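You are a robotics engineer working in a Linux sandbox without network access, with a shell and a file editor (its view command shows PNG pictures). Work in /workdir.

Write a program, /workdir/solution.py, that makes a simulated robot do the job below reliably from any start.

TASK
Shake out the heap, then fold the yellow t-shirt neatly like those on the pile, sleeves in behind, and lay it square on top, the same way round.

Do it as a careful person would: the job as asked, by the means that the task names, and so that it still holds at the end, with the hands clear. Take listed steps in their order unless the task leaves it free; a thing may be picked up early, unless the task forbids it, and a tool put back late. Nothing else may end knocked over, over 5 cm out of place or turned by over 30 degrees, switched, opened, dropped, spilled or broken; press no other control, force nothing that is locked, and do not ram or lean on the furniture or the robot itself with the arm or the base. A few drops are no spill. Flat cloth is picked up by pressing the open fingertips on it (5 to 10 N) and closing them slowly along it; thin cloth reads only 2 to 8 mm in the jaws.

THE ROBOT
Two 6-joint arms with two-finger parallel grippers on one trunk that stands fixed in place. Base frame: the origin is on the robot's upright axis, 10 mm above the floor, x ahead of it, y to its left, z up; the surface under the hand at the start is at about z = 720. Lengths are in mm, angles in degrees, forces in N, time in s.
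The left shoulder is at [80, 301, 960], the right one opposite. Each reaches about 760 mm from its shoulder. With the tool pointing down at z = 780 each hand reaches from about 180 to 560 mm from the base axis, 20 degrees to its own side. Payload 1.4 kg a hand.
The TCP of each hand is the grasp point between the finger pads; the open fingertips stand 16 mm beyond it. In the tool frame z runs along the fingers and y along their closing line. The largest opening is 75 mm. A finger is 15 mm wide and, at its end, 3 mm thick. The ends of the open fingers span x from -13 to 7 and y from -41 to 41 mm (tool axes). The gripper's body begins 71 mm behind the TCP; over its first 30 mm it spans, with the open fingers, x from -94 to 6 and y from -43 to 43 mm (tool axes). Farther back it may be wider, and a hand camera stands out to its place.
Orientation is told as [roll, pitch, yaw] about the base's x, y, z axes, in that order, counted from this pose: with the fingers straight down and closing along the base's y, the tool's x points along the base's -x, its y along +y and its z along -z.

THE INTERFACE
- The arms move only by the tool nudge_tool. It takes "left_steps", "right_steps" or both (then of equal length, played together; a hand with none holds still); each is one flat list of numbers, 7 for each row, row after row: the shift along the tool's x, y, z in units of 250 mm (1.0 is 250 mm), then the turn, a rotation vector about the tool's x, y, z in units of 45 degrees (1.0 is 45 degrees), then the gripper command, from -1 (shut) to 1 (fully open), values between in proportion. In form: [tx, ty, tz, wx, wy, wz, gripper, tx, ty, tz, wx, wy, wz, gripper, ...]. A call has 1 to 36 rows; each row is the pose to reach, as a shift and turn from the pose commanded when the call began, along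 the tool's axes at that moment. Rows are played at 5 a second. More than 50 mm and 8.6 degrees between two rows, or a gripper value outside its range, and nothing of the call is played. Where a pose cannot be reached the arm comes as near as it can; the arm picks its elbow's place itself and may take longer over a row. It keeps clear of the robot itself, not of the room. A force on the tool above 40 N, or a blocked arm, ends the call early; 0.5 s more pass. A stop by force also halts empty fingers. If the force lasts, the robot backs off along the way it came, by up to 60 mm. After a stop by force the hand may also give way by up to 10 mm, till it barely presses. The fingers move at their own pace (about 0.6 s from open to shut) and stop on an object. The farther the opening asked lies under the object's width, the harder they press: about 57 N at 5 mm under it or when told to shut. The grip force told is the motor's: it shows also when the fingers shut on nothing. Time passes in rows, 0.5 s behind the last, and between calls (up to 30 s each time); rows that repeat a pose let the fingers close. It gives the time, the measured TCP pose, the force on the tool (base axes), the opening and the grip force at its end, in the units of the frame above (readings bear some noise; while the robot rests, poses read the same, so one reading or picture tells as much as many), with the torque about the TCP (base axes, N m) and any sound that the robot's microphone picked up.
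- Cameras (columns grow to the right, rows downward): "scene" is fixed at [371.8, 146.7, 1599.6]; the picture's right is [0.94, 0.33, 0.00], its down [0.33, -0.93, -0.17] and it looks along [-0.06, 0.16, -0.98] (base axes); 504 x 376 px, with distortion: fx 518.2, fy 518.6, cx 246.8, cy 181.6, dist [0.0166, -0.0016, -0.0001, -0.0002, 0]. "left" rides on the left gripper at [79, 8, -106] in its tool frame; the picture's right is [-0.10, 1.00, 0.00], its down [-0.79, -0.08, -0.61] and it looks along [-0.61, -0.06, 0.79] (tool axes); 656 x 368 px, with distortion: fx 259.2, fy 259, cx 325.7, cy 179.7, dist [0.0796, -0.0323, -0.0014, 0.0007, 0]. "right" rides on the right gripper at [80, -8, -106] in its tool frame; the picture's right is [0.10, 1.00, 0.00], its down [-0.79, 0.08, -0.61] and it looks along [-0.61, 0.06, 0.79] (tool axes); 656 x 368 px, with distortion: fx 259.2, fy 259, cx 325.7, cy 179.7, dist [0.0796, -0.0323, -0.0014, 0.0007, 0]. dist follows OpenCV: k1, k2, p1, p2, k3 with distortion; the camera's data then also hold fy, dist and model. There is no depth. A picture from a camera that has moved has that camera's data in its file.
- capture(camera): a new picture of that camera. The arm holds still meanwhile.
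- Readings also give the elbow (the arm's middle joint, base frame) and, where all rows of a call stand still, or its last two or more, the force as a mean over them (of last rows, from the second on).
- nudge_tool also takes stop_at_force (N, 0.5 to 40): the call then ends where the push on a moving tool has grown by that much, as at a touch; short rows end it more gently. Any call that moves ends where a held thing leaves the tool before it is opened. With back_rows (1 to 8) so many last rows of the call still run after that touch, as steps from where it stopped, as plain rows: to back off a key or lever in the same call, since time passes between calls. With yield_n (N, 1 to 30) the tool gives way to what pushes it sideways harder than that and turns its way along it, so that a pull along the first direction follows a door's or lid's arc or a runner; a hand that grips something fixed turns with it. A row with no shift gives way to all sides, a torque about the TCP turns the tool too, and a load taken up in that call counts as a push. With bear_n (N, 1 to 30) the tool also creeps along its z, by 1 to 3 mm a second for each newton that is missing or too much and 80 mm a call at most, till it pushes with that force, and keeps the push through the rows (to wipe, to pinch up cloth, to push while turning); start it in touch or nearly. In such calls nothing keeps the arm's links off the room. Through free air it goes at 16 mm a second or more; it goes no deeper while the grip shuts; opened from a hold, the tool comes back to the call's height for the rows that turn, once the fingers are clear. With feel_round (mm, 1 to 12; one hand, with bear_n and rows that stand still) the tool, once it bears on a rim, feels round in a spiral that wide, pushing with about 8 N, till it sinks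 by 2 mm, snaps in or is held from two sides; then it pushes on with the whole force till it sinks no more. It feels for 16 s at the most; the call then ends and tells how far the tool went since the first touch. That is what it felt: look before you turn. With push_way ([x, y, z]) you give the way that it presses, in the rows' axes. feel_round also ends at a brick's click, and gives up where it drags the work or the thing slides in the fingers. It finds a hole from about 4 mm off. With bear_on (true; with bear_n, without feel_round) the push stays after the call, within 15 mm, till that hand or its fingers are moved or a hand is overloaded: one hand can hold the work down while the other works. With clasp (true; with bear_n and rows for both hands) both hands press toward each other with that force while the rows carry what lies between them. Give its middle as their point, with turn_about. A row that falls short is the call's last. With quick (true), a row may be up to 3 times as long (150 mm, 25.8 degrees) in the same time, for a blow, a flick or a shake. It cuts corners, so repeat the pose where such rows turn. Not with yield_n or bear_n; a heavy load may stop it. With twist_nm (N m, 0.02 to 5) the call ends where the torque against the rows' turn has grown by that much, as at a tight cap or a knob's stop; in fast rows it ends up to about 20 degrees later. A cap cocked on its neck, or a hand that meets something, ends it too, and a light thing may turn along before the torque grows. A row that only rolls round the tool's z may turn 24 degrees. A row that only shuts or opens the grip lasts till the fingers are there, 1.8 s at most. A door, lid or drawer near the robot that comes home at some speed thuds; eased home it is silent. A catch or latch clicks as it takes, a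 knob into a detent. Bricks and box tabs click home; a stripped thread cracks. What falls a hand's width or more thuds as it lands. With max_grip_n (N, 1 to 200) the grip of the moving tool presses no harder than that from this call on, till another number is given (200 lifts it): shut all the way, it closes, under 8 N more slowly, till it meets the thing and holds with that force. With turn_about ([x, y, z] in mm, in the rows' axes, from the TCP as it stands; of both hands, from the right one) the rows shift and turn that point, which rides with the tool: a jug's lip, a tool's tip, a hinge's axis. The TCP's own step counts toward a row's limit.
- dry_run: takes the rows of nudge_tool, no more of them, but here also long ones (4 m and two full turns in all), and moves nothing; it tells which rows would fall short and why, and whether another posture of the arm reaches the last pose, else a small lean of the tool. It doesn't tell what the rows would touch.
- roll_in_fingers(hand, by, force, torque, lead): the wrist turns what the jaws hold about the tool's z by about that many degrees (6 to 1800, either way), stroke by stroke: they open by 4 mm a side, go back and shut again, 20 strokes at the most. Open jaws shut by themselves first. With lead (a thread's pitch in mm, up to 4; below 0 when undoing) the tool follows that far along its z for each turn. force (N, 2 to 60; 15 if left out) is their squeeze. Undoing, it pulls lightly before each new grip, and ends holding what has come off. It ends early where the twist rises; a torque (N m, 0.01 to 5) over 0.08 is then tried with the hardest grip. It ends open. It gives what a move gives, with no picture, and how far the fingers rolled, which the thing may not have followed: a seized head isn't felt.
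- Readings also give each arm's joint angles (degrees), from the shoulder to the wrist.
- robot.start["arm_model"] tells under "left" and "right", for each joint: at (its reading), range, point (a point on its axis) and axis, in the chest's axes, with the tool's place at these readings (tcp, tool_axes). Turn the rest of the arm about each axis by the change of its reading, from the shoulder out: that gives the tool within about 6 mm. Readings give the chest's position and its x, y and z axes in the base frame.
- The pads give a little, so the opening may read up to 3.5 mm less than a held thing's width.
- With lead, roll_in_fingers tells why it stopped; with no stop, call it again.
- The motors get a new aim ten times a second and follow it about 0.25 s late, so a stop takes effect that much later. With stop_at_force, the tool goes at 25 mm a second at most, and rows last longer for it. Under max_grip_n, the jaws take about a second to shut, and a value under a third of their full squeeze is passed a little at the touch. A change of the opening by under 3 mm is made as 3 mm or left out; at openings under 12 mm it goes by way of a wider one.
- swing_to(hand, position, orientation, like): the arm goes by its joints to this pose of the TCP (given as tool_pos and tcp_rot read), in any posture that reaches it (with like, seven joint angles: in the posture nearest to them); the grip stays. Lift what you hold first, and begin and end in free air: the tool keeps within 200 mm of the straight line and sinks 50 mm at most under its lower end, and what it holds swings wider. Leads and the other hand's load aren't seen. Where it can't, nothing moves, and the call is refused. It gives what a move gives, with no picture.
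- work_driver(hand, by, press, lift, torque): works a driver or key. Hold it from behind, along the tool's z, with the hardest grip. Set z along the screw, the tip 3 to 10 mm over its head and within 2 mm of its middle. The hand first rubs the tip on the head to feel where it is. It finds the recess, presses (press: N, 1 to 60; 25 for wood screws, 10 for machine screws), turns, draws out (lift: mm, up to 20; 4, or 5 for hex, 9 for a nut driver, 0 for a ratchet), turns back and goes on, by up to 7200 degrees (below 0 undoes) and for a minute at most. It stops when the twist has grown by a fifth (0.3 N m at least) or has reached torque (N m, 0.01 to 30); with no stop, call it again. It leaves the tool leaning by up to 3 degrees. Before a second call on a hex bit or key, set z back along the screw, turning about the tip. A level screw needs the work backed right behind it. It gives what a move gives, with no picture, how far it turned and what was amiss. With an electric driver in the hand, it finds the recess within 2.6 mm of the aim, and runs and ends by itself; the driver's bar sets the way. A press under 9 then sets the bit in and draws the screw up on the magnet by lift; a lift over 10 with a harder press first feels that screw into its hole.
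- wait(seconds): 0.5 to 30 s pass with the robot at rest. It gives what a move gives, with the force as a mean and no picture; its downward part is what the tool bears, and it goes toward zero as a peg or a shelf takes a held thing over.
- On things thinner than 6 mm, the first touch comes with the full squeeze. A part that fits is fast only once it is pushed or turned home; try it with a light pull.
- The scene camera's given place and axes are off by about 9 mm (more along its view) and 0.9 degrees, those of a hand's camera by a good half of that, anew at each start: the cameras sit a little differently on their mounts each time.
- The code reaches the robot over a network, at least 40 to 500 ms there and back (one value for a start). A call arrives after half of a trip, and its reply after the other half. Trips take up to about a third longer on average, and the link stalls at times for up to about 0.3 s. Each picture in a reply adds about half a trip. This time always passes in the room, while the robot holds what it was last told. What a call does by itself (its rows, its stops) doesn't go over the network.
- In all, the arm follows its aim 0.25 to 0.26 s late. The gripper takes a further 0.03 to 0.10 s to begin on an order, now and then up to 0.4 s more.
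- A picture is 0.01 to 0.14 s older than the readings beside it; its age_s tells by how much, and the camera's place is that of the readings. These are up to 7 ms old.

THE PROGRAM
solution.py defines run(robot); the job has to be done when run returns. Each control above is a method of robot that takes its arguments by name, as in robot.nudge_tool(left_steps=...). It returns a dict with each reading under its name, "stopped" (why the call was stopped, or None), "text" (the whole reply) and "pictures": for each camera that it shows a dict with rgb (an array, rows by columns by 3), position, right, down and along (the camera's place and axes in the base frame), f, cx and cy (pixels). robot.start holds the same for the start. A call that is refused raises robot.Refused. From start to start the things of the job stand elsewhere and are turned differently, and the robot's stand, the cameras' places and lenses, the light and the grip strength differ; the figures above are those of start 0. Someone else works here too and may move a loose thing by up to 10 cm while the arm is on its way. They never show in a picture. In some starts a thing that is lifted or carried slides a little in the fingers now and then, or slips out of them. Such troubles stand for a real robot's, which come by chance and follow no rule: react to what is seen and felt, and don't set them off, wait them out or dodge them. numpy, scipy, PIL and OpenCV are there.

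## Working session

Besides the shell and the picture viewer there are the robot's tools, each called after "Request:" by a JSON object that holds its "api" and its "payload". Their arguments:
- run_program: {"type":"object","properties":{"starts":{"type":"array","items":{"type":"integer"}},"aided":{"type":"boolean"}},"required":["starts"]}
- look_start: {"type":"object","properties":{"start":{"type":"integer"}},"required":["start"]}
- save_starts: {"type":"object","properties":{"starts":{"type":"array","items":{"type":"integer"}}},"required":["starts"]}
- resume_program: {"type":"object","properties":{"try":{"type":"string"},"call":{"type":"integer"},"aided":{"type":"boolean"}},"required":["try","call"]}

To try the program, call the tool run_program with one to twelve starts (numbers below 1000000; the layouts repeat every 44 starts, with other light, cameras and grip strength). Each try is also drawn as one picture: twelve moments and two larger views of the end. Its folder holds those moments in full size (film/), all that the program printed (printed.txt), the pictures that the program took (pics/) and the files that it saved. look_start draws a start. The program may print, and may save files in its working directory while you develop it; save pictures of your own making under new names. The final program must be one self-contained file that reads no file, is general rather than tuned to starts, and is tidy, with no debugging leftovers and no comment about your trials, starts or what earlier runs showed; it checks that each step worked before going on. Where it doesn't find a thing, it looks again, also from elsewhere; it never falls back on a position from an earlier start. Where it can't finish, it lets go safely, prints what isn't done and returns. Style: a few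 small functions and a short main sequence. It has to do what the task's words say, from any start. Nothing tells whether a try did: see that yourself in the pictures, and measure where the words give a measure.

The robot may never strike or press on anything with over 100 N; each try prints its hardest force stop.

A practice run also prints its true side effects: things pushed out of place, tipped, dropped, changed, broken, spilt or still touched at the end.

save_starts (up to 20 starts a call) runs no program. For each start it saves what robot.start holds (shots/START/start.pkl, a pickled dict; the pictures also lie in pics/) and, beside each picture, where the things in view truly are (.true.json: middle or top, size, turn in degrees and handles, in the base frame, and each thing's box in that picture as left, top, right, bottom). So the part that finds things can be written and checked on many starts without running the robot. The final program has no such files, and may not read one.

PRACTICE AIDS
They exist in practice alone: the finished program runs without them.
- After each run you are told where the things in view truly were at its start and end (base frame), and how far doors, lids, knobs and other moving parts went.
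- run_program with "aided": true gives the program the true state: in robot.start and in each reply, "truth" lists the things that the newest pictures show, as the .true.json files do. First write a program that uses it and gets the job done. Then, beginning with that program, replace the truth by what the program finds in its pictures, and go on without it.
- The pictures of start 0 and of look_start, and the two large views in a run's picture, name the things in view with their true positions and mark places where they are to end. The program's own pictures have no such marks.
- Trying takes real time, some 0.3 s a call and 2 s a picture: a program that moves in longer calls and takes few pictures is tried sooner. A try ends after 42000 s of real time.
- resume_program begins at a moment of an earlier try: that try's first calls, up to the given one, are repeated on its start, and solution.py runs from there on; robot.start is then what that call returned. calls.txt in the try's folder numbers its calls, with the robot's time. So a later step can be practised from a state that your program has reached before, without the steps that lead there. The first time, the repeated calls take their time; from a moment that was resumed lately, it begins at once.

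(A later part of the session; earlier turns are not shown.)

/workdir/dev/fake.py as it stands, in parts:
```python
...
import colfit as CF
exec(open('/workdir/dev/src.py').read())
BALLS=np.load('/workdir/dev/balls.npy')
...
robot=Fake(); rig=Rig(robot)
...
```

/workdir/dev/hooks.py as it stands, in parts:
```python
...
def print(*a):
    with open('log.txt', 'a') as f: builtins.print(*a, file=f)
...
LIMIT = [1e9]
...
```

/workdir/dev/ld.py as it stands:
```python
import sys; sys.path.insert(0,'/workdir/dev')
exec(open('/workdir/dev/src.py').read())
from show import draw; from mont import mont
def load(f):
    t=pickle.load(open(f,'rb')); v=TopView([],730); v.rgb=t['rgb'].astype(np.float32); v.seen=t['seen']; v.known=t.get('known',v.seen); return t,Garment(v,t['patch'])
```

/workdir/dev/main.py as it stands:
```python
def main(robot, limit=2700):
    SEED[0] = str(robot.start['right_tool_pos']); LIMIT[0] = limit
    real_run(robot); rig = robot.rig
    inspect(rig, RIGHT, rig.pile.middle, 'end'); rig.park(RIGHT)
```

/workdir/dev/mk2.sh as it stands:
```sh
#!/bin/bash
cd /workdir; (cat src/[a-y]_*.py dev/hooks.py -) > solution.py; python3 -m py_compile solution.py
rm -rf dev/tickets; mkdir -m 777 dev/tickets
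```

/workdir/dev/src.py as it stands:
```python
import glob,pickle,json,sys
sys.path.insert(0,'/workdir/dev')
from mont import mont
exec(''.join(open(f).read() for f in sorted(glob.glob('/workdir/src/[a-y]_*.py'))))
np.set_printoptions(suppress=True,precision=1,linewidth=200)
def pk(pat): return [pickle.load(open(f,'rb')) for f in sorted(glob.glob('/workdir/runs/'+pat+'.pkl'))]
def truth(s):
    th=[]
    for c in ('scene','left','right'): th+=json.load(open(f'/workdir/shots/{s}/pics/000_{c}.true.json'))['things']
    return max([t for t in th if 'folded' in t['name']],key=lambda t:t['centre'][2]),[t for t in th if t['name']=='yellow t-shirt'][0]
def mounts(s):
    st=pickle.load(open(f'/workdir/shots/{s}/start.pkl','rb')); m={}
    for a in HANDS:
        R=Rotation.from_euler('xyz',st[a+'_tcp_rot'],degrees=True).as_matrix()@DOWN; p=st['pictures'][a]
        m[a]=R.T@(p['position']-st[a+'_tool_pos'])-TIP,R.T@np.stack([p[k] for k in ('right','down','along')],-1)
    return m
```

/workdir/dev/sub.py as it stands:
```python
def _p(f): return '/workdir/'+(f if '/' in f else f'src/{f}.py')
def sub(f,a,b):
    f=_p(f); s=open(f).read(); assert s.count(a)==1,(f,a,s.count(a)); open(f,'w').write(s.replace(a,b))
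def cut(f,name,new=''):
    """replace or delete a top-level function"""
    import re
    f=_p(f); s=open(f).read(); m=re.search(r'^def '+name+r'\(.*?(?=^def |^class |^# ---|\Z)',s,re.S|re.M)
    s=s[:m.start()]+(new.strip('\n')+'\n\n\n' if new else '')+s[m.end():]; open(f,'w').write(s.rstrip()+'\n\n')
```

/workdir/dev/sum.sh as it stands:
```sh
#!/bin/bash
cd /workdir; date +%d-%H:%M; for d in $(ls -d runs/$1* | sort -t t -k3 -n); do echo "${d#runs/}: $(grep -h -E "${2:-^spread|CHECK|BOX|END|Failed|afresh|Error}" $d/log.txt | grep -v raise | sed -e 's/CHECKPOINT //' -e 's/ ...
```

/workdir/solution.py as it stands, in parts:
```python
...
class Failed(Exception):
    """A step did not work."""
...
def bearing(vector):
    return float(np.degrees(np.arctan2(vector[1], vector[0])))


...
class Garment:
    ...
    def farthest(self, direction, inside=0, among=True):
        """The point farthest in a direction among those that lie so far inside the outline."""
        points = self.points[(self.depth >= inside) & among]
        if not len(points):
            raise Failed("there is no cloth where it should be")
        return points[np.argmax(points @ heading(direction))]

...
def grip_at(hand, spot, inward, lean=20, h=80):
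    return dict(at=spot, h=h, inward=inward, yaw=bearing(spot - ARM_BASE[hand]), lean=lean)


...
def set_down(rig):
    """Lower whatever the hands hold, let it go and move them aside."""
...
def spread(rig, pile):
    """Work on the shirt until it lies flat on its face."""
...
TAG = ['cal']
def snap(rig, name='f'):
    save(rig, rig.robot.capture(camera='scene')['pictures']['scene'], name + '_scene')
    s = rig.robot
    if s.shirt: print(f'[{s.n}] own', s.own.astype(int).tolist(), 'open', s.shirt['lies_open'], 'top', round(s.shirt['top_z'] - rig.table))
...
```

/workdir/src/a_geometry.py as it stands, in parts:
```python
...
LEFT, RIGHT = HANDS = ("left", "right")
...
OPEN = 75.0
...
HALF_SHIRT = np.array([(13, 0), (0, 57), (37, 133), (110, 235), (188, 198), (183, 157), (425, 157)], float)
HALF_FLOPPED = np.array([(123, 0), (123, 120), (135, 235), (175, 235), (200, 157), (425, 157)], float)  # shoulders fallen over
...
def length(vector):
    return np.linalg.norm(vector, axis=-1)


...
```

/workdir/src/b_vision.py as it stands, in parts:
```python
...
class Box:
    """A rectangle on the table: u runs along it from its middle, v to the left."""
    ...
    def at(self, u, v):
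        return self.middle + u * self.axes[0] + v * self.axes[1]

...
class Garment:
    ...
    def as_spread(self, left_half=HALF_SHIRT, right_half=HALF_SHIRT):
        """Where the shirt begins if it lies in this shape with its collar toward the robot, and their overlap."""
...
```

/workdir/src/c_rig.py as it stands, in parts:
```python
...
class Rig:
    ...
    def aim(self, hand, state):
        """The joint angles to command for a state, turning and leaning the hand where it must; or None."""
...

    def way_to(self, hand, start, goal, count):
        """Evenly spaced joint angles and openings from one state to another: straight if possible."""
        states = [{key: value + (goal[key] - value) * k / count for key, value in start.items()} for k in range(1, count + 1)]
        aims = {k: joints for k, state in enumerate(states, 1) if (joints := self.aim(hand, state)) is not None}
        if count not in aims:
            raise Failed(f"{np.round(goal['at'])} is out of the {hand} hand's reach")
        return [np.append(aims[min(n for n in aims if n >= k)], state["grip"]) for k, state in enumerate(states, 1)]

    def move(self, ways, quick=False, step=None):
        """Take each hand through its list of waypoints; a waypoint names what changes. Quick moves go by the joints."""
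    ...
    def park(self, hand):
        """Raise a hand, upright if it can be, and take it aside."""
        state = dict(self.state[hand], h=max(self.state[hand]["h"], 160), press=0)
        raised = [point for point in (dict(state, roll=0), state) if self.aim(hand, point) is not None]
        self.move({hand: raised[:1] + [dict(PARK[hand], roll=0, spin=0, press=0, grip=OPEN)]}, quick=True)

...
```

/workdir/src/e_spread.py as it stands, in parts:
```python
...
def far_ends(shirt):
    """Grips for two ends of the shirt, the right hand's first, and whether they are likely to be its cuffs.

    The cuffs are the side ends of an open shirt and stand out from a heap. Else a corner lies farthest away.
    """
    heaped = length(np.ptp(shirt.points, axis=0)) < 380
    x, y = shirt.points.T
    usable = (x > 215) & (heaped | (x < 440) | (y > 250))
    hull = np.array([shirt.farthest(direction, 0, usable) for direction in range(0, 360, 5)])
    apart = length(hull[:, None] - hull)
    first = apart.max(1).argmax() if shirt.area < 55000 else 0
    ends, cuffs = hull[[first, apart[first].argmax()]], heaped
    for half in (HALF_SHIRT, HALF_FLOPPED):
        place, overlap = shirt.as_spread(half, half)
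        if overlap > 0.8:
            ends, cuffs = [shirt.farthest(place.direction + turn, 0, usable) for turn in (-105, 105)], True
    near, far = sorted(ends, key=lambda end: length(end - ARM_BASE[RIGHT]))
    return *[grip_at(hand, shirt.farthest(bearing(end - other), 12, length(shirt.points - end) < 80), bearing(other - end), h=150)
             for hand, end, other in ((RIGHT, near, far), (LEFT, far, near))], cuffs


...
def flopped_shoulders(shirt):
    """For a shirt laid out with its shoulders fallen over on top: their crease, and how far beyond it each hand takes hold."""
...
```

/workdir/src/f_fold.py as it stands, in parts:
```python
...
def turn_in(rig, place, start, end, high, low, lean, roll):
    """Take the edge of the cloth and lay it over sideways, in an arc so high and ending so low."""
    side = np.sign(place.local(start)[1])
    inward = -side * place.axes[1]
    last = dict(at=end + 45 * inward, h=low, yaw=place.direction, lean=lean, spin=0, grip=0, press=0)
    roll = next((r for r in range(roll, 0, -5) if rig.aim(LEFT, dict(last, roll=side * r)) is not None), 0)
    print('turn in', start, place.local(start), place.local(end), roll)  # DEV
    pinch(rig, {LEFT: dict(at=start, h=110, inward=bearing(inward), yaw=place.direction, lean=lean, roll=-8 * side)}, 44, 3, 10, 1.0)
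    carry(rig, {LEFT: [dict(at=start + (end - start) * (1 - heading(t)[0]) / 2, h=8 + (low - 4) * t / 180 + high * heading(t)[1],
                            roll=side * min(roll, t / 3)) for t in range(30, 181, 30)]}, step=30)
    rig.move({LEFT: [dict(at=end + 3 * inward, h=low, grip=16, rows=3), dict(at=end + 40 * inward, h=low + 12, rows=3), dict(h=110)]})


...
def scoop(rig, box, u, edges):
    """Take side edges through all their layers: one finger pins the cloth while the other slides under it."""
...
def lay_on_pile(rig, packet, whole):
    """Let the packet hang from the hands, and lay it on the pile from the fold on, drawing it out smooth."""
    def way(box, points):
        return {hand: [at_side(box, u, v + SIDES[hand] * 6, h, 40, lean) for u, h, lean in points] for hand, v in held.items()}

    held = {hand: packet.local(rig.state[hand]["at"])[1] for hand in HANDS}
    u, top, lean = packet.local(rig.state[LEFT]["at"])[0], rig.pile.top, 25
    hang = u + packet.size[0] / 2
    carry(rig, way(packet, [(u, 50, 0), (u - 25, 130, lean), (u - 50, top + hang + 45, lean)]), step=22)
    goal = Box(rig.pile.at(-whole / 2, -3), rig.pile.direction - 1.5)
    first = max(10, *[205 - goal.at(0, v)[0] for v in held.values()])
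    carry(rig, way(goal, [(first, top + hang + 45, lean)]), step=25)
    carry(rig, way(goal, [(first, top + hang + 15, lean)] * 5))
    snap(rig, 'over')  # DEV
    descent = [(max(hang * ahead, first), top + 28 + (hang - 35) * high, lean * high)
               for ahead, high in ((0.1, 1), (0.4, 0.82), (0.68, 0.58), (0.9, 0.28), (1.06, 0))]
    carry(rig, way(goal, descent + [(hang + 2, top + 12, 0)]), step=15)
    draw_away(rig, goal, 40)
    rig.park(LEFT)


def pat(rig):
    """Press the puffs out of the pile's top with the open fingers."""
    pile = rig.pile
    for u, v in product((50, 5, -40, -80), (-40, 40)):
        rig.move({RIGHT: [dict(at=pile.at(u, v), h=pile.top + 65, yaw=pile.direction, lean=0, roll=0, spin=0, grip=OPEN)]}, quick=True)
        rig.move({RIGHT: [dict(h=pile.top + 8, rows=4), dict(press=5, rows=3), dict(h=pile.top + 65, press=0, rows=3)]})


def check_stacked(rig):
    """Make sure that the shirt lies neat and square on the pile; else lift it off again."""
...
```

```bash
cd /workdir && python3 - <<'E'
exec(open('dev/sub.py').read())
sub('f_fold','''    first = max(10, *[205 - goal.at(0, v)[0] for v in held.values()])
''','''    first = max(10, *[205 - goal.at(0, v)[0] for v in held.values()])
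    while first < hang and not rig.reaches(RIGHT, *way(goal, [(first, top + hang + up, lean) for up in (-10, 45)])[RIGHT]):
        first += 4
''')
sub('c_rig','''    def way_to(self''','''    def reaches(self, hand, *points):
        return all(self.aim(hand, {**self.state[hand], **point}) is not None for point in points)

    def way_to(self''')
sub('c_rig','if self.aim(hand, point) is not None]','if self.reaches(hand, point)]')
sub('f_fold','if rig.aim(LEFT, dict(last, roll=side * r)) is not None','if rig.reaches(LEFT, dict(last, roll=side * r))')
sub('f_fold','''        rig.move({RIGHT: [dict(at=pile.at(u, v), h=pile.top + 65, yaw=pile.direction, lean=0, roll=0, spin=0, grip=OPEN)]}, quick=True)
        rig.move({RIGHT: [dict(h=pile.top + 8, rows=4), dict(press=5, rows=3), dict(h=pile.top + 65, press=0, rows=3)]})
''','''        over = dict(at=pile.at(u, v), h=pile.top + 65, yaw=pile.direction, lean=0, roll=0, spin=0, grip=OPEN, press=0)
        with suppress(Failed):
            rig.move({RIGHT: [over]}, quick=True)
            rig.move({RIGHT: [dict(h=pile.top + 8, rows=4), dict(press=5, rows=3), dict(over, rows=3)]})
''')
exec(open('dev/src.py').read())
print([(*[int(v) for v in truth(s)[0]['centre'][:2]],int(truth(s)[0]['yaw']+90)) for s in range(20)])
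E
python3 dev/fake.py <<'E' | grep -v ^rows
robot.verbose=0
seen_edge=lambda rig,hand,box,u,edge:edge
for m,d in (((300,-215),-28),((300,-150),-28),((330,-215),-28),((300,-215),0)):
    rig.pile=Box(m,d,(212,179),42); print('PILE',m,d)
    try:
        rig.park(LEFT); rig.park(RIGHT)
        packet=Box((355,285),2,(220,192)); scoop(rig,packet,30,{LEFT:96,RIGHT:-96}); lay_on_pile(rig,packet,232); pat(rig)
    except Failed as f: print(f)
E
dev/mk2.sh < dev/main.py; python3 - <<'E'
exec(open('/workdir/dev/ld.py').read())
import glob,time
for f in sorted(glob.glob('/workdir/runs/096_start48/*_spread.top')+glob.glob('/workdir/runs/096_start90/*_spread.top')+glob.glob('/workdir/runs/096_start100/*_spread.top')):
    t,g=load(f); t0=time.time(); r,l,c=far_ends(g); print(f[-22:],round(length(np.ptp(g.points,axis=0))),r['at'],l['at'],c,[round(g.as_spread(h,h)[1],2) for h in (HALF_SHIRT,HALF_FLOPPED)],flopped_shoulders(g)[1] is not None,round(time.time()-t0,1))
E
```

```text
[(356, -78, -15), (367, -92, -5), (338, -150, -25), (391, -192, 13), (342, -133, 3), (347, -103, 1), (385, -64, -5), (319, -70, -13), (322, -106, 23), (403, -84, -13), (380, -83, 31), (312, -91, -4), (362, 49, -26), (386, 31, -14), (344, -106, 3), (303, -72, -17), (425, -104, 16), (351, -211, 11), (350, 23, -19), (382, -12, 16)]
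PILE (300, -215) -28
scoop 30 7 7
PILE (300, -150) -28
scoop 30 7 7
PILE (330, -215) -28
scoop 30 7 7
PILE (300, -215) 0
scoop 30 7 7
tart100/085_spread.top 292 [352. 268.] [542. 382.] True [np.float64(0.24), np.float64(0.35)] False 0.3
tart100/094_spread.top 315 [346. 236.] [536. 382.] True [np.float64(0.28), np.float64(0.33)] False 0.2
tart100/105_spread.top 385 [472. 338.] [482. 646.] True [np.float64(0.94), np.float64(0.94)] True 0.2
tart100/117_spread.top 462 [510. 272.] [218. 490.] False [np.float64(0.45), np.float64(0.55)] False 0.3
tart100/137_spread.top 547 [336. 202.] [312. 626.] True [np.float64(0.72), np.float64(0.93)] True 0.2
tart100/148_spread.top 527 [340. 200.] [300. 596.] True [np.float64(0.72), np.float64(0.94)] True 0.3
tart100/163_spread.top 558 [210. 210.] [524. 406.] False [np.float64(0.78), np.float64(0.77)] False 0.5
start48/089_spread.top 294 [322. 232.] [514. 344.] True [np.float64(0.24), np.float64(0.28)] False 0.2
start48/102_spread.top 274 [274. 258.] [468. 252.] True [np.float64(0.34), np.float64(0.01)] False 0.2
start48/120_spread.top 490 [538. 232.] [304. 452.] False [np.float64(0.52), np.float64(0.74)] False 0.3
start48/133_spread.top 434 [526. 204.] [302. 448.] False [np.float64(0.53), np.float64(0.68)] False 0.4
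start48/144_spread.top 217 [560. 670.] [430. 752.] True [np.float64(0.14), np.float64(0.44)] False 0.3
start48/156_spread.top 409 [354. 216.] [336. 554.] False [np.float64(0.43), np.float64(0.43)] False 0.2
start48/175_spread.top 491 [308. 156.] [562. 480.] False [np.float64(0.49), np.float64(0.71)] False 0.3
start90/093_spread.top 299 [340. 124.] [540. 218.] True [np.float64(0.22), np.float64(0.29)] False 0.3
start90/104_spread.top 382 [464. 360.] [406. 638.] True [np.float64(0.9), np.float64(0.9)] True 0.2
start90/116_spread.top 467 [522. 268.] [220. 508.] False [np.float64(0.43), np.float64(0.49)] False 0.4
start90/138_spread.top 564 [352. 178.] [300. 622.] True [np.float64(0.72), np.float64(0.92)] True 0.2
start90/157_spread.top 599 [272. 198.] [258. 620.] True [np.float64(0.9), np.float64(0.76)] False 0.2
start90/166_spread.top 600 [368. 282.] [350. 698.] True [np.float64(0.88), np.float64(0.76)] False 0.2
start90/177_spread.top 374 [462. 360.] [522. 646.] True [np.float64(0.9), np.float64(0.9)] False 0.2
start90/189_spread.top 462 [526. 270.] [232. 522.] False [np.float64(0.42), np.float64(0.51)] False 0.4
start90/209_spread.top 553 [296. 184.] [334. 610.] True [np.float64(0.7), np.float64(0.92)] True 0.5
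```

```bash
cd /workdir && python3 - <<'E'
exec(open('dev/sub.py').read())
sub('e_spread','''    return *[grip_at(hand, shirt.farthest(bearing(end - other), 12, length(shirt.points - end) < 80), bearing(other - end), h=150)
             for hand, end, other in ((RIGHT, near, far), (LEFT, far, near))], cuffs''','''    return *[grip_at(hand, shirt.farthest(bearing(end - other), 12, usable & (length(shirt.points - end) < 80)),
                     bearing(other - end), h=150) for hand, end, other in ((RIGHT, near, far), (LEFT, far, near))], cuffs''')
E
rm -rf runs/08* runs/090* runs/091* runs/092*; cat dev/main.py - <<'E' | dev/mk2.sh
    global check_neat
    print('FORCED')
    def check_neat(*a): raise Failed('forced')
    TAG[0] = 'back'; LIMIT[0] = 4000
    with suppress(Failed): check_stacked(rig)
    snap(rig, 'back'); set_down(rig); TAG[0] = 'again'
    spread(rig)
E
sed -i 's/limit=2700/limit=3300/' solution.py
```

```text
(no output)
```

Request:
{"api": "run_program", "payload": {"starts": [52,58,46,56,53,57,103,105,91,99,104,93], "aided": true}}

```text
start 52: the program ran to its end; ended at 490 s after 326 calls; force stops 0; side effects: none; picture: runs/097_start52/film.png
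truly, at the start (base frame, mm): yellow t-shirt middle [431.0, 269.0, 756.0], its own corners (two of the hem, then the upper outer ends) [[432.0, 348.0, 725.0], [436.0, 276.0, 725.0], [330.0, 226.0, 725.0], [512.0, 319.0, 725.0]], the middle of its top edge [404.0, 187.0, 729.0], 20% lying open; folded yellow t-shirt middle [322.0, -106.0, 755.0], turned -67.0 degrees; folded yellow t-shirt middle [329.0, -102.0, 734.0], turned -69.0 degrees
truly, at the end (base frame, mm): yellow t-shirt middle [297.0, -103.0, 779.0], its own corners (two of the hem, then the upper outer ends) [[351.0, -49.0, 776.0], [341.0, -109.0, 774.0], [318.0, -52.0, 792.0], [275.0, -77.0, 785.0]], the middle of its top edge [413.0, -76.0, 767.0], 30% lying open; folded yellow t-shirt middle [322.0, -105.0, 755.0], turned -66.0 degrees; folded yellow t-shirt middle [329.0, -101.0, 734.0], turned -69.0 degrees
CRASH

start 58: the program ran to its end; ended at 790 s after 486 calls; force stops 0; side effects: none; picture: runs/097_start58/film.png
truly, at the start (base frame, mm): yellow t-shirt middle [369.0, 302.0, 762.0], its own corners (two of the hem, then the upper outer ends) [[376.0, 223.0, 732.0], [365.0, 295.0, 732.0], [466.0, 354.0, 731.0], [294.0, 245.0, 731.0]], the middle of its top edge [389.0, 387.0, 735.0], 20% lying open; folded yellow t-shirt middle [344.0, -106.0, 761.0], turned -87.0 degrees; folded yellow t-shirt middle [354.0, -102.0, 740.0], turned -90.0 degrees; laundry basket middle [639.0, -44.0, 773.0], turned -92.0 degrees
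truly, at the end (base frame, mm): yellow t-shirt middle [352.0, 370.0, 734.0], its own corners (two of the hem, then the upper outer ends) [[571.0, 211.0, 743.0], [573.0, 520.0, 733.0], [250.0, 615.0, 740.0], [246.0, 134.0, 738.0]], the middle of its top edge [153.0, 374.0, 732.0], 95% lying open; folded yellow t-shirt middle [344.0, -104.0, 761.0], turned -87.0 degrees; folded yellow t-shirt middle [354.0, -100.0, 740.0], turned -90.0 degrees
CRASH

start 46: the program ran to its end; ended at 784 s after 469 calls; force stops 0; side effects: none; picture: runs/097_start46/film.png
truly, at the start (base frame, mm): yellow t-shirt middle [433.0, 175.0, 756.0], its own corners (two of the hem, then the upper outer ends) [[429.0, 96.0, 726.0], [428.0, 168.0, 726.0], [536.0, 213.0, 725.0], [351.0, 129.0, 725.0]], the middle of its top edge [465.0, 256.0, 729.0], 20% lying open; folded yellow t-shirt middle [338.0, -150.0, 755.0], turned -115.0 degrees; folded yellow t-shirt middle [348.0, -148.0, 734.0], turned -118.0 degrees
truly, at the end (base frame, mm): yellow t-shirt middle [364.0, 461.0, 731.0], its own corners (two of the hem, then the upper outer ends) [[567.0, 618.0, 726.0], [569.0, 298.0, 726.0], [255.0, 235.0, 730.0], [284.0, 696.0, 737.0]], the middle of its top edge [285.0, 467.0, 726.0], 76% lying open; folded yellow t-shirt middle [339.0, -149.0, 755.0], turned -115.0 degrees; folded yellow t-shirt middle [349.0, -148.0, 734.0], turned -117.0 degrees
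CRASH

start 56: the program ran to its end; ended at 998 s after 647 calls; force stops 0; side effects: none; picture: runs/097_start56/film.png
truly, at the start (base frame, mm): yellow t-shirt middle [444.0, 323.0, 760.0], its own corners (two of the hem, then the upper outer ends) [[447.0, 244.0, 729.0], [439.0, 316.0, 729.0], [542.0, 372.0, 729.0], [366.0, 270.0, 729.0]], the middle of its top edge [467.0, 407.0, 733.0], 20% lying open; folded yellow t-shirt middle [362.0, 49.0, 759.0], turned -116.0 degrees; folded yellow t-shirt middle [371.0, 53.0, 738.0], turned -119.0 degrees
truly, at the end (base frame, mm): yellow t-shirt middle [343.0, 457.0, 734.0], its own corners (two of the hem, then the upper outer ends) [[554.0, 324.0, 735.0], [537.0, 619.0, 737.0], [268.0, 692.0, 742.0], [213.0, 271.0, 735.0]], the middle of its top edge [313.0, 442.0, 735.0], 73% lying open; folded yellow t-shirt middle [362.0, 49.0, 759.0], turned -116.0 degrees; folded yellow t-shirt middle [371.0, 53.0, 738.0], turned -119.0 degrees
CRASH

start 53: the program ran to its end; ended at 881 s after 485 calls; force stops 0; side effects: none; picture: runs/097_start53/film.png
truly, at the start (base frame, mm): yellow t-shirt middle [476.0, 313.0, 753.0], its own corners (two of the hem, then the upper outer ends) [[478.0, 234.0, 722.0], [472.0, 306.0, 722.0], [576.0, 358.0, 722.0], [397.0, 261.0, 722.0]], the middle of its top edge [502.0, 396.0, 726.0], 20% lying open; folded yellow t-shirt middle [403.0, -84.0, 752.0], turned -103.0 degrees; folded yellow t-shirt middle [413.0, -86.0, 731.0], turned -106.0 degrees
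truly, at the end (base frame, mm): yellow t-shirt middle [394.0, 374.0, 727.0], its own corners (two of the hem, then the upper outer ends) [[605.0, 508.0, 724.0], [567.0, 195.0, 723.0], [385.0, 194.0, 741.0], [317.0, 626.0, 743.0]], the middle of its top edge [380.0, 374.0, 727.0], 70% lying open; folded yellow t-shirt middle [413.0, -62.0, 752.0], turned -99.0 degrees; folded yellow t-shirt middle [422.0, -66.0, 731.0], turned -101.0 degrees
CRASH

start 57: the program ran to its end; ended at 815 s after 491 calls; force stops 0; side effects: none; picture: runs/097_start57/film.png
truly, at the start (base frame, mm): yellow t-shirt middle [456.0, 337.0, 767.0], its own corners (two of the hem, then the upper outer ends) [[460.0, 258.0, 736.0], [451.0, 330.0, 736.0], [554.0, 386.0, 736.0], [379.0, 283.0, 736.0]], the middle of its top edge [479.0, 421.0, 740.0], 20% lying open; folded yellow t-shirt middle [386.0, 31.0, 766.0], turned -104.0 degrees; folded yellow t-shirt middle [396.0, 30.0, 745.0], turned -107.0 degrees
truly, at the end (base frame, mm): yellow t-shirt middle [377.0, 427.0, 743.0], its own corners (two of the hem, then the upper outer ends) [[566.0, 589.0, 737.0], [573.0, 271.0, 738.0], [336.0, 191.0, 744.0], [327.0, 555.0, 760.0]], the middle of its top edge [271.0, 405.0, 736.0], 70% lying open; folded yellow t-shirt middle [386.0, 31.0, 766.0], turned -104.0 degrees; folded yellow t-shirt middle [396.0, 30.0, 745.0], turned -107.0 degrees
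CRASH

start 103: the program ran to its end; ended at 877 s after 610 calls; force stops 0; side effects: none; picture: runs/097_start103/film.png
truly, at the start (base frame, mm): yellow t-shirt middle [413.0, 278.0, 755.0], its own corners (two of the hem, then the upper outer ends) [[410.0, 357.0, 724.0], [418.0, 284.0, 724.0], [314.0, 230.0, 724.0], [491.0, 331.0, 724.0]], the middle of its top edge [389.0, 194.0, 728.0], 20% lying open; folded yellow t-shirt middle [303.0, -72.0, 754.0], turned -107.0 degrees; folded yellow t-shirt middle [313.0, -71.0, 733.0], turned -110.0 degrees; laundry basket middle [661.0, -35.0, 765.0], turned -92.0 degrees
truly, at the end (base frame, mm): yellow t-shirt middle [385.0, 250.0, 745.0], its own corners (two of the hem, then the upper outer ends) [[369.0, 308.0, 727.0], [239.0, 287.0, 739.0], [408.0, 174.0, 731.0], [363.0, 311.0, 740.0]], the middle of its top edge [459.0, 251.0, 732.0], 26% lying open
CRASH

start 105: the program ran to its end; ended at 781 s after 486 calls; force stops 0; side effects: none; picture: runs/097_start105/film.png
truly, at the start (base frame, mm): yellow t-shirt middle [433.0, 192.0, 765.0], its own corners (two of the hem, then the upper outer ends) [[430.0, 271.0, 735.0], [438.0, 199.0, 734.0], [334.0, 146.0, 734.0], [511.0, 245.0, 734.0]], the middle of its top edge [409.0, 109.0, 738.0], 20% lying open; folded yellow t-shirt middle [351.0, -211.0, 764.0], turned -79.0 degrees; folded yellow t-shirt middle [362.0, -199.0, 743.0], turned -82.0 degrees
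truly, at the end (base frame, mm): yellow t-shirt middle [374.0, 387.0, 738.0], its own corners (two of the hem, then the upper outer ends) [[555.0, 571.0, 737.0], [584.0, 256.0, 736.0], [283.0, 144.0, 753.0], [309.0, 616.0, 746.0]], the middle of its top edge [380.0, 367.0, 739.0], 72% lying open; folded yellow t-shirt middle [351.0, -209.0, 764.0], turned -79.0 degrees; folded yellow t-shirt middle [362.0, -198.0, 743.0], turned -82.0 degrees
CRASH

start 91: the program ran to its end; ended at 725 s after 452 calls; force stops 0; side effects: none; picture: runs/097_start91/film.png
truly, at the start (base frame, mm): yellow t-shirt middle [459.0, 178.0, 767.0], its own corners (two of the hem, then the upper outer ends) [[459.0, 257.0, 737.0], [464.0, 184.0, 736.0], [358.0, 134.0, 736.0], [539.0, 227.0, 736.0]], the middle of its top edge [431.0, 95.0, 740.0], 20% lying open; folded yellow t-shirt middle [391.0, -192.0, 766.0], turned -77.0 degrees; folded yellow t-shirt middle [401.0, -181.0, 745.0], turned -80.0 degrees
truly, at the end (base frame, mm): yellow t-shirt middle [416.0, 464.0, 739.0], its own corners (two of the hem, then the upper outer ends) [[644.0, 606.0, 740.0], [624.0, 302.0, 737.0], [297.0, 263.0, 748.0], [319.0, 704.0, 744.0]], the middle of its top edge [228.0, 465.0, 737.0], 93% lying open; folded yellow t-shirt middle [391.0, -191.0, 766.0], turned -77.0 degrees; folded yellow t-shirt middle [401.0, -180.0, 745.0], turned -80.0 degrees

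start 99: the program ran to its end; ended at 665 s after 385 calls; force stops 0; side effects: none; picture: runs/097_start99/film.png
truly, at the start (base frame, mm): yellow t-shirt middle [403.0, 302.0, 769.0], its own corners (two of the hem, then the upper outer ends) [[399.0, 381.0, 739.0], [408.0, 309.0, 739.0], [305.0, 252.0, 739.0], [480.0, 357.0, 739.0]], the middle of its top edge [381.0, 218.0, 742.0], 20% lying open; folded yellow t-shirt middle [312.0, -91.0, 769.0], turned -94.0 degrees; folded yellow t-shirt middle [322.0, -92.0, 747.0], turned -97.0 degrees; laundry basket middle [651.0, 4.0, 780.0], turned -94.0 degrees
truly, at the end (base frame, mm): yellow t-shirt middle [375.0, 379.0, 743.0], its own corners (two of the hem, then the upper outer ends) [[578.0, 527.0, 739.0], [557.0, 210.0, 742.0], [318.0, 146.0, 744.0], [293.0, 629.0, 757.0]], the middle of its top edge [388.0, 391.0, 743.0], 72% lying open; laundry basket middle [651.0, 4.0, 780.0], turned -94.0 degrees; folded yellow t-shirt middle [312.0, -91.0, 769.0], turned -94.0 degrees
CRASH

start 104: the program ran to its end; ended at 832 s after 417 calls; force stops 0; side effects: none; picture: runs/097_start104/film.png
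truly, at the start (base frame, mm): yellow t-shirt middle [422.0, 298.0, 766.0], its own corners (two of the hem, then the upper outer ends) [[428.0, 219.0, 736.0], [418.0, 291.0, 736.0], [519.0, 350.0, 736.0], [346.0, 242.0, 736.0]], the middle of its top edge [442.0, 383.0, 740.0], 20% lying open; folded yellow t-shirt middle [425.0, -104.0, 766.0], turned -74.0 degrees; folded yellow t-shirt middle [435.0, -91.0, 745.0], turned -76.0 degrees
truly, at the end (base frame, mm): yellow t-shirt middle [343.0, 474.0, 740.0], its own corners (two of the hem, then the upper outer ends) [[242.0, 685.0, 736.0], [369.0, 558.0, 750.0], [289.0, 230.0, 746.0], [566.0, 560.0, 737.0]], the middle of its top edge [456.0, 335.0, 736.0], 72% lying open
CRASH

start 93: the program ran to its end; ended at 735 s after 437 calls; force stops 0; side effects: none; picture: runs/097_start93/film.png
truly, at the start (base frame, mm): yellow t-shirt middle [407.0, 230.0, 762.0], its own corners (two of the hem, then the upper outer ends) [[403.0, 309.0, 732.0], [412.0, 237.0, 732.0], [309.0, 182.0, 731.0], [484.0, 285.0, 731.0]], the middle of its top edge [384.0, 147.0, 735.0], 20% lying open; folded yellow t-shirt middle [347.0, -103.0, 761.0], turned -89.0 degrees; folded yellow t-shirt middle [357.0, -99.0, 740.0], turned -91.0 degrees
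truly, at the end (base frame, mm): yellow t-shirt middle [345.0, 454.0, 739.0], its own corners (two of the hem, then the upper outer ends) [[344.0, 580.0, 754.0], [305.0, 670.0, 733.0], [544.0, 515.0, 736.0], [304.0, 293.0, 757.0]], the middle of its top edge [427.0, 310.0, 736.0], 61% lying open; folded yellow t-shirt middle [347.0, -103.0, 761.0], turned -89.0 degrees
CRASH
```

```bash
cd /workdir && W=75 dev/sum.sh 097 'VAR|BOX|^neat|^END|FORCED|afresh|again:|Error|TimeUp' | cut -c1-900
```

```text
05-03:24
097_start46: BOX [412. 173.];neat [6. 4.] [-16. -7.] [8. 4.] 125 0.05;span 60;END [-1.1 -1.9] -1;neat [6. 6.] [-17. -10.] [9. 2.] 126 0.05;FORCED;END [-1.4 -2.4] -1;TimeUp;
097_start52: trying again: stopped in row 4 (left hand): the held thing left the tool; t;BOX [418. 174.];neat [10. 3.] [ -7. -10.] [14. 5.] 118 0.1;span 60;END [-7.4 8.6] 0;neat [ 8. 11.] [-12. -7.] [8. 6.] 119 0.05;FORCED;END [-6.8 8. ] 0;
097_start53: BOX [405. 173.];neat [ 8. 17.] [-15. -7.] [15. 12.] 127 0.07;span 60;END [-3. 9.5] 6;neat [ 8. 19.] [-14. -7.] [10. 8.] 120 0.05;FORCED;END [-1.9 8.7] 6;TimeUp;
097_start56: starting afresh: left hand out of reach, approached as far as the arm can;starting afresh: left hand out of reach, approached as far as the arm can;starting afresh: left hand out of reach, approached as far as the arm can;starting afresh: left hand out of reach, approached as far as the arm can;trying again: right hand out of reach, approached as far as the arm can;starting afresh: left hand out of reach, approached as far as the arm can;TimeUp;
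097_start57: BOX [408. 173.];neat [ 4. 14.] [-10. -4.] [8. 8.] 119 0.06;span 66;END [-4.2 -3.2] 0;neat [ 5. 20.] [-7. -2.] [8. 6.] 115 0.05;FORCED;END [-3.1 -4.1] 0;starting afresh: left hand out of reach, approached as far as the arm can;starting afresh: left hand out of reach, approached as far as the arm can;TimeUp;
097_start58: BOX [409. 171.];neat [1. 4.] [-16. 0.] [12. 9.] 122 0.16;trying again: the folded shirt is not smooth;neat [1. 4.] [-17. -0.] [12. 9.] 122 0.14;span 66;END [-3.4 -6.8] 2;neat [ 4. 12.] [-17. -8.] [9. 3.] 123 0.05;FORCED;END [-3.1 -7.6] 2;TimeUp;
097_start91: BOX [403. 171.];neat [2. 8.] [-16. -5.] [10. 5.] 120 0.12;span 66;END [ 0.9 -8. ] 1;neat [-2. 12.] [-15. -10.] [9. 3.] 116 0.05;FORCED;END [ 0.9 -8.5] 1;
097_start93: BOX [409. 177.];neat [ 5. 17.] [-11. -3.] [14. 7.] 118 0.06;span 60;END [-5.1 -1.7] 3;neat [ 1. 17.] [-7. -5.] [14. 5.] 111 0.06;FORCED;END [-4.9 -2.8] 3;TimeUp;
097_start99: TimeUp;
097_start103: BOX [398. 176.];neat [-1. 9.] [ -8. -11.] [12. 6.] 108 0.06;span 60;END [-3.3 -9. ] 2;neat [-3. 11.] [ -5. -14.] [11. 6.] 113 0.06;FORCED;END [-2.7 -9.1] 2;starting afresh: left hand out of reach, approached as far as the arm can;starting afresh: left hand out of reach, approached as far as the arm can;starting afresh: left hand out of reach, approached as far as the arm can;starting afresh: stopped in row 10 (left hand): the arm was blocked (arm ne;starting afresh: stopped in row 10 (left hand): the arm was blocked (arm ne;starting afresh: stopped in row 10 (left hand): the arm was blocked (arm ne;starting afresh: left hand out of reach, approached as far as the arm can;starting afresh: stopped in row 10 (left hand): the arm was blocked (arm ne;starting afresh: left hand out of reach, approached as far as the arm can;starting afresh: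 left hand out of reach, approached as f
097_start104: BOX [391. 164.];neat [-0. 11.] [-7. 0.] [7. 4.] 110 0.05;span 66;END [-5.8 -6.2] 2;neat [ 1. 16.] [-4. -3.] [13. 6.] 106 0.05;FORCED;END [-5.7 -6.3] 1;TimeUp;
097_start105: BOX [419. 177.];neat [4. 8.] [-18. -10.] [10. 6.] 126 0.06;span 66;END [ 3.1 -8.1] 2;neat [ 2. 12.] [-21. -11.] [9. 4.] 127 0.07;FORCED;END [ 3.4 -8.6] 1;TimeUp;
```

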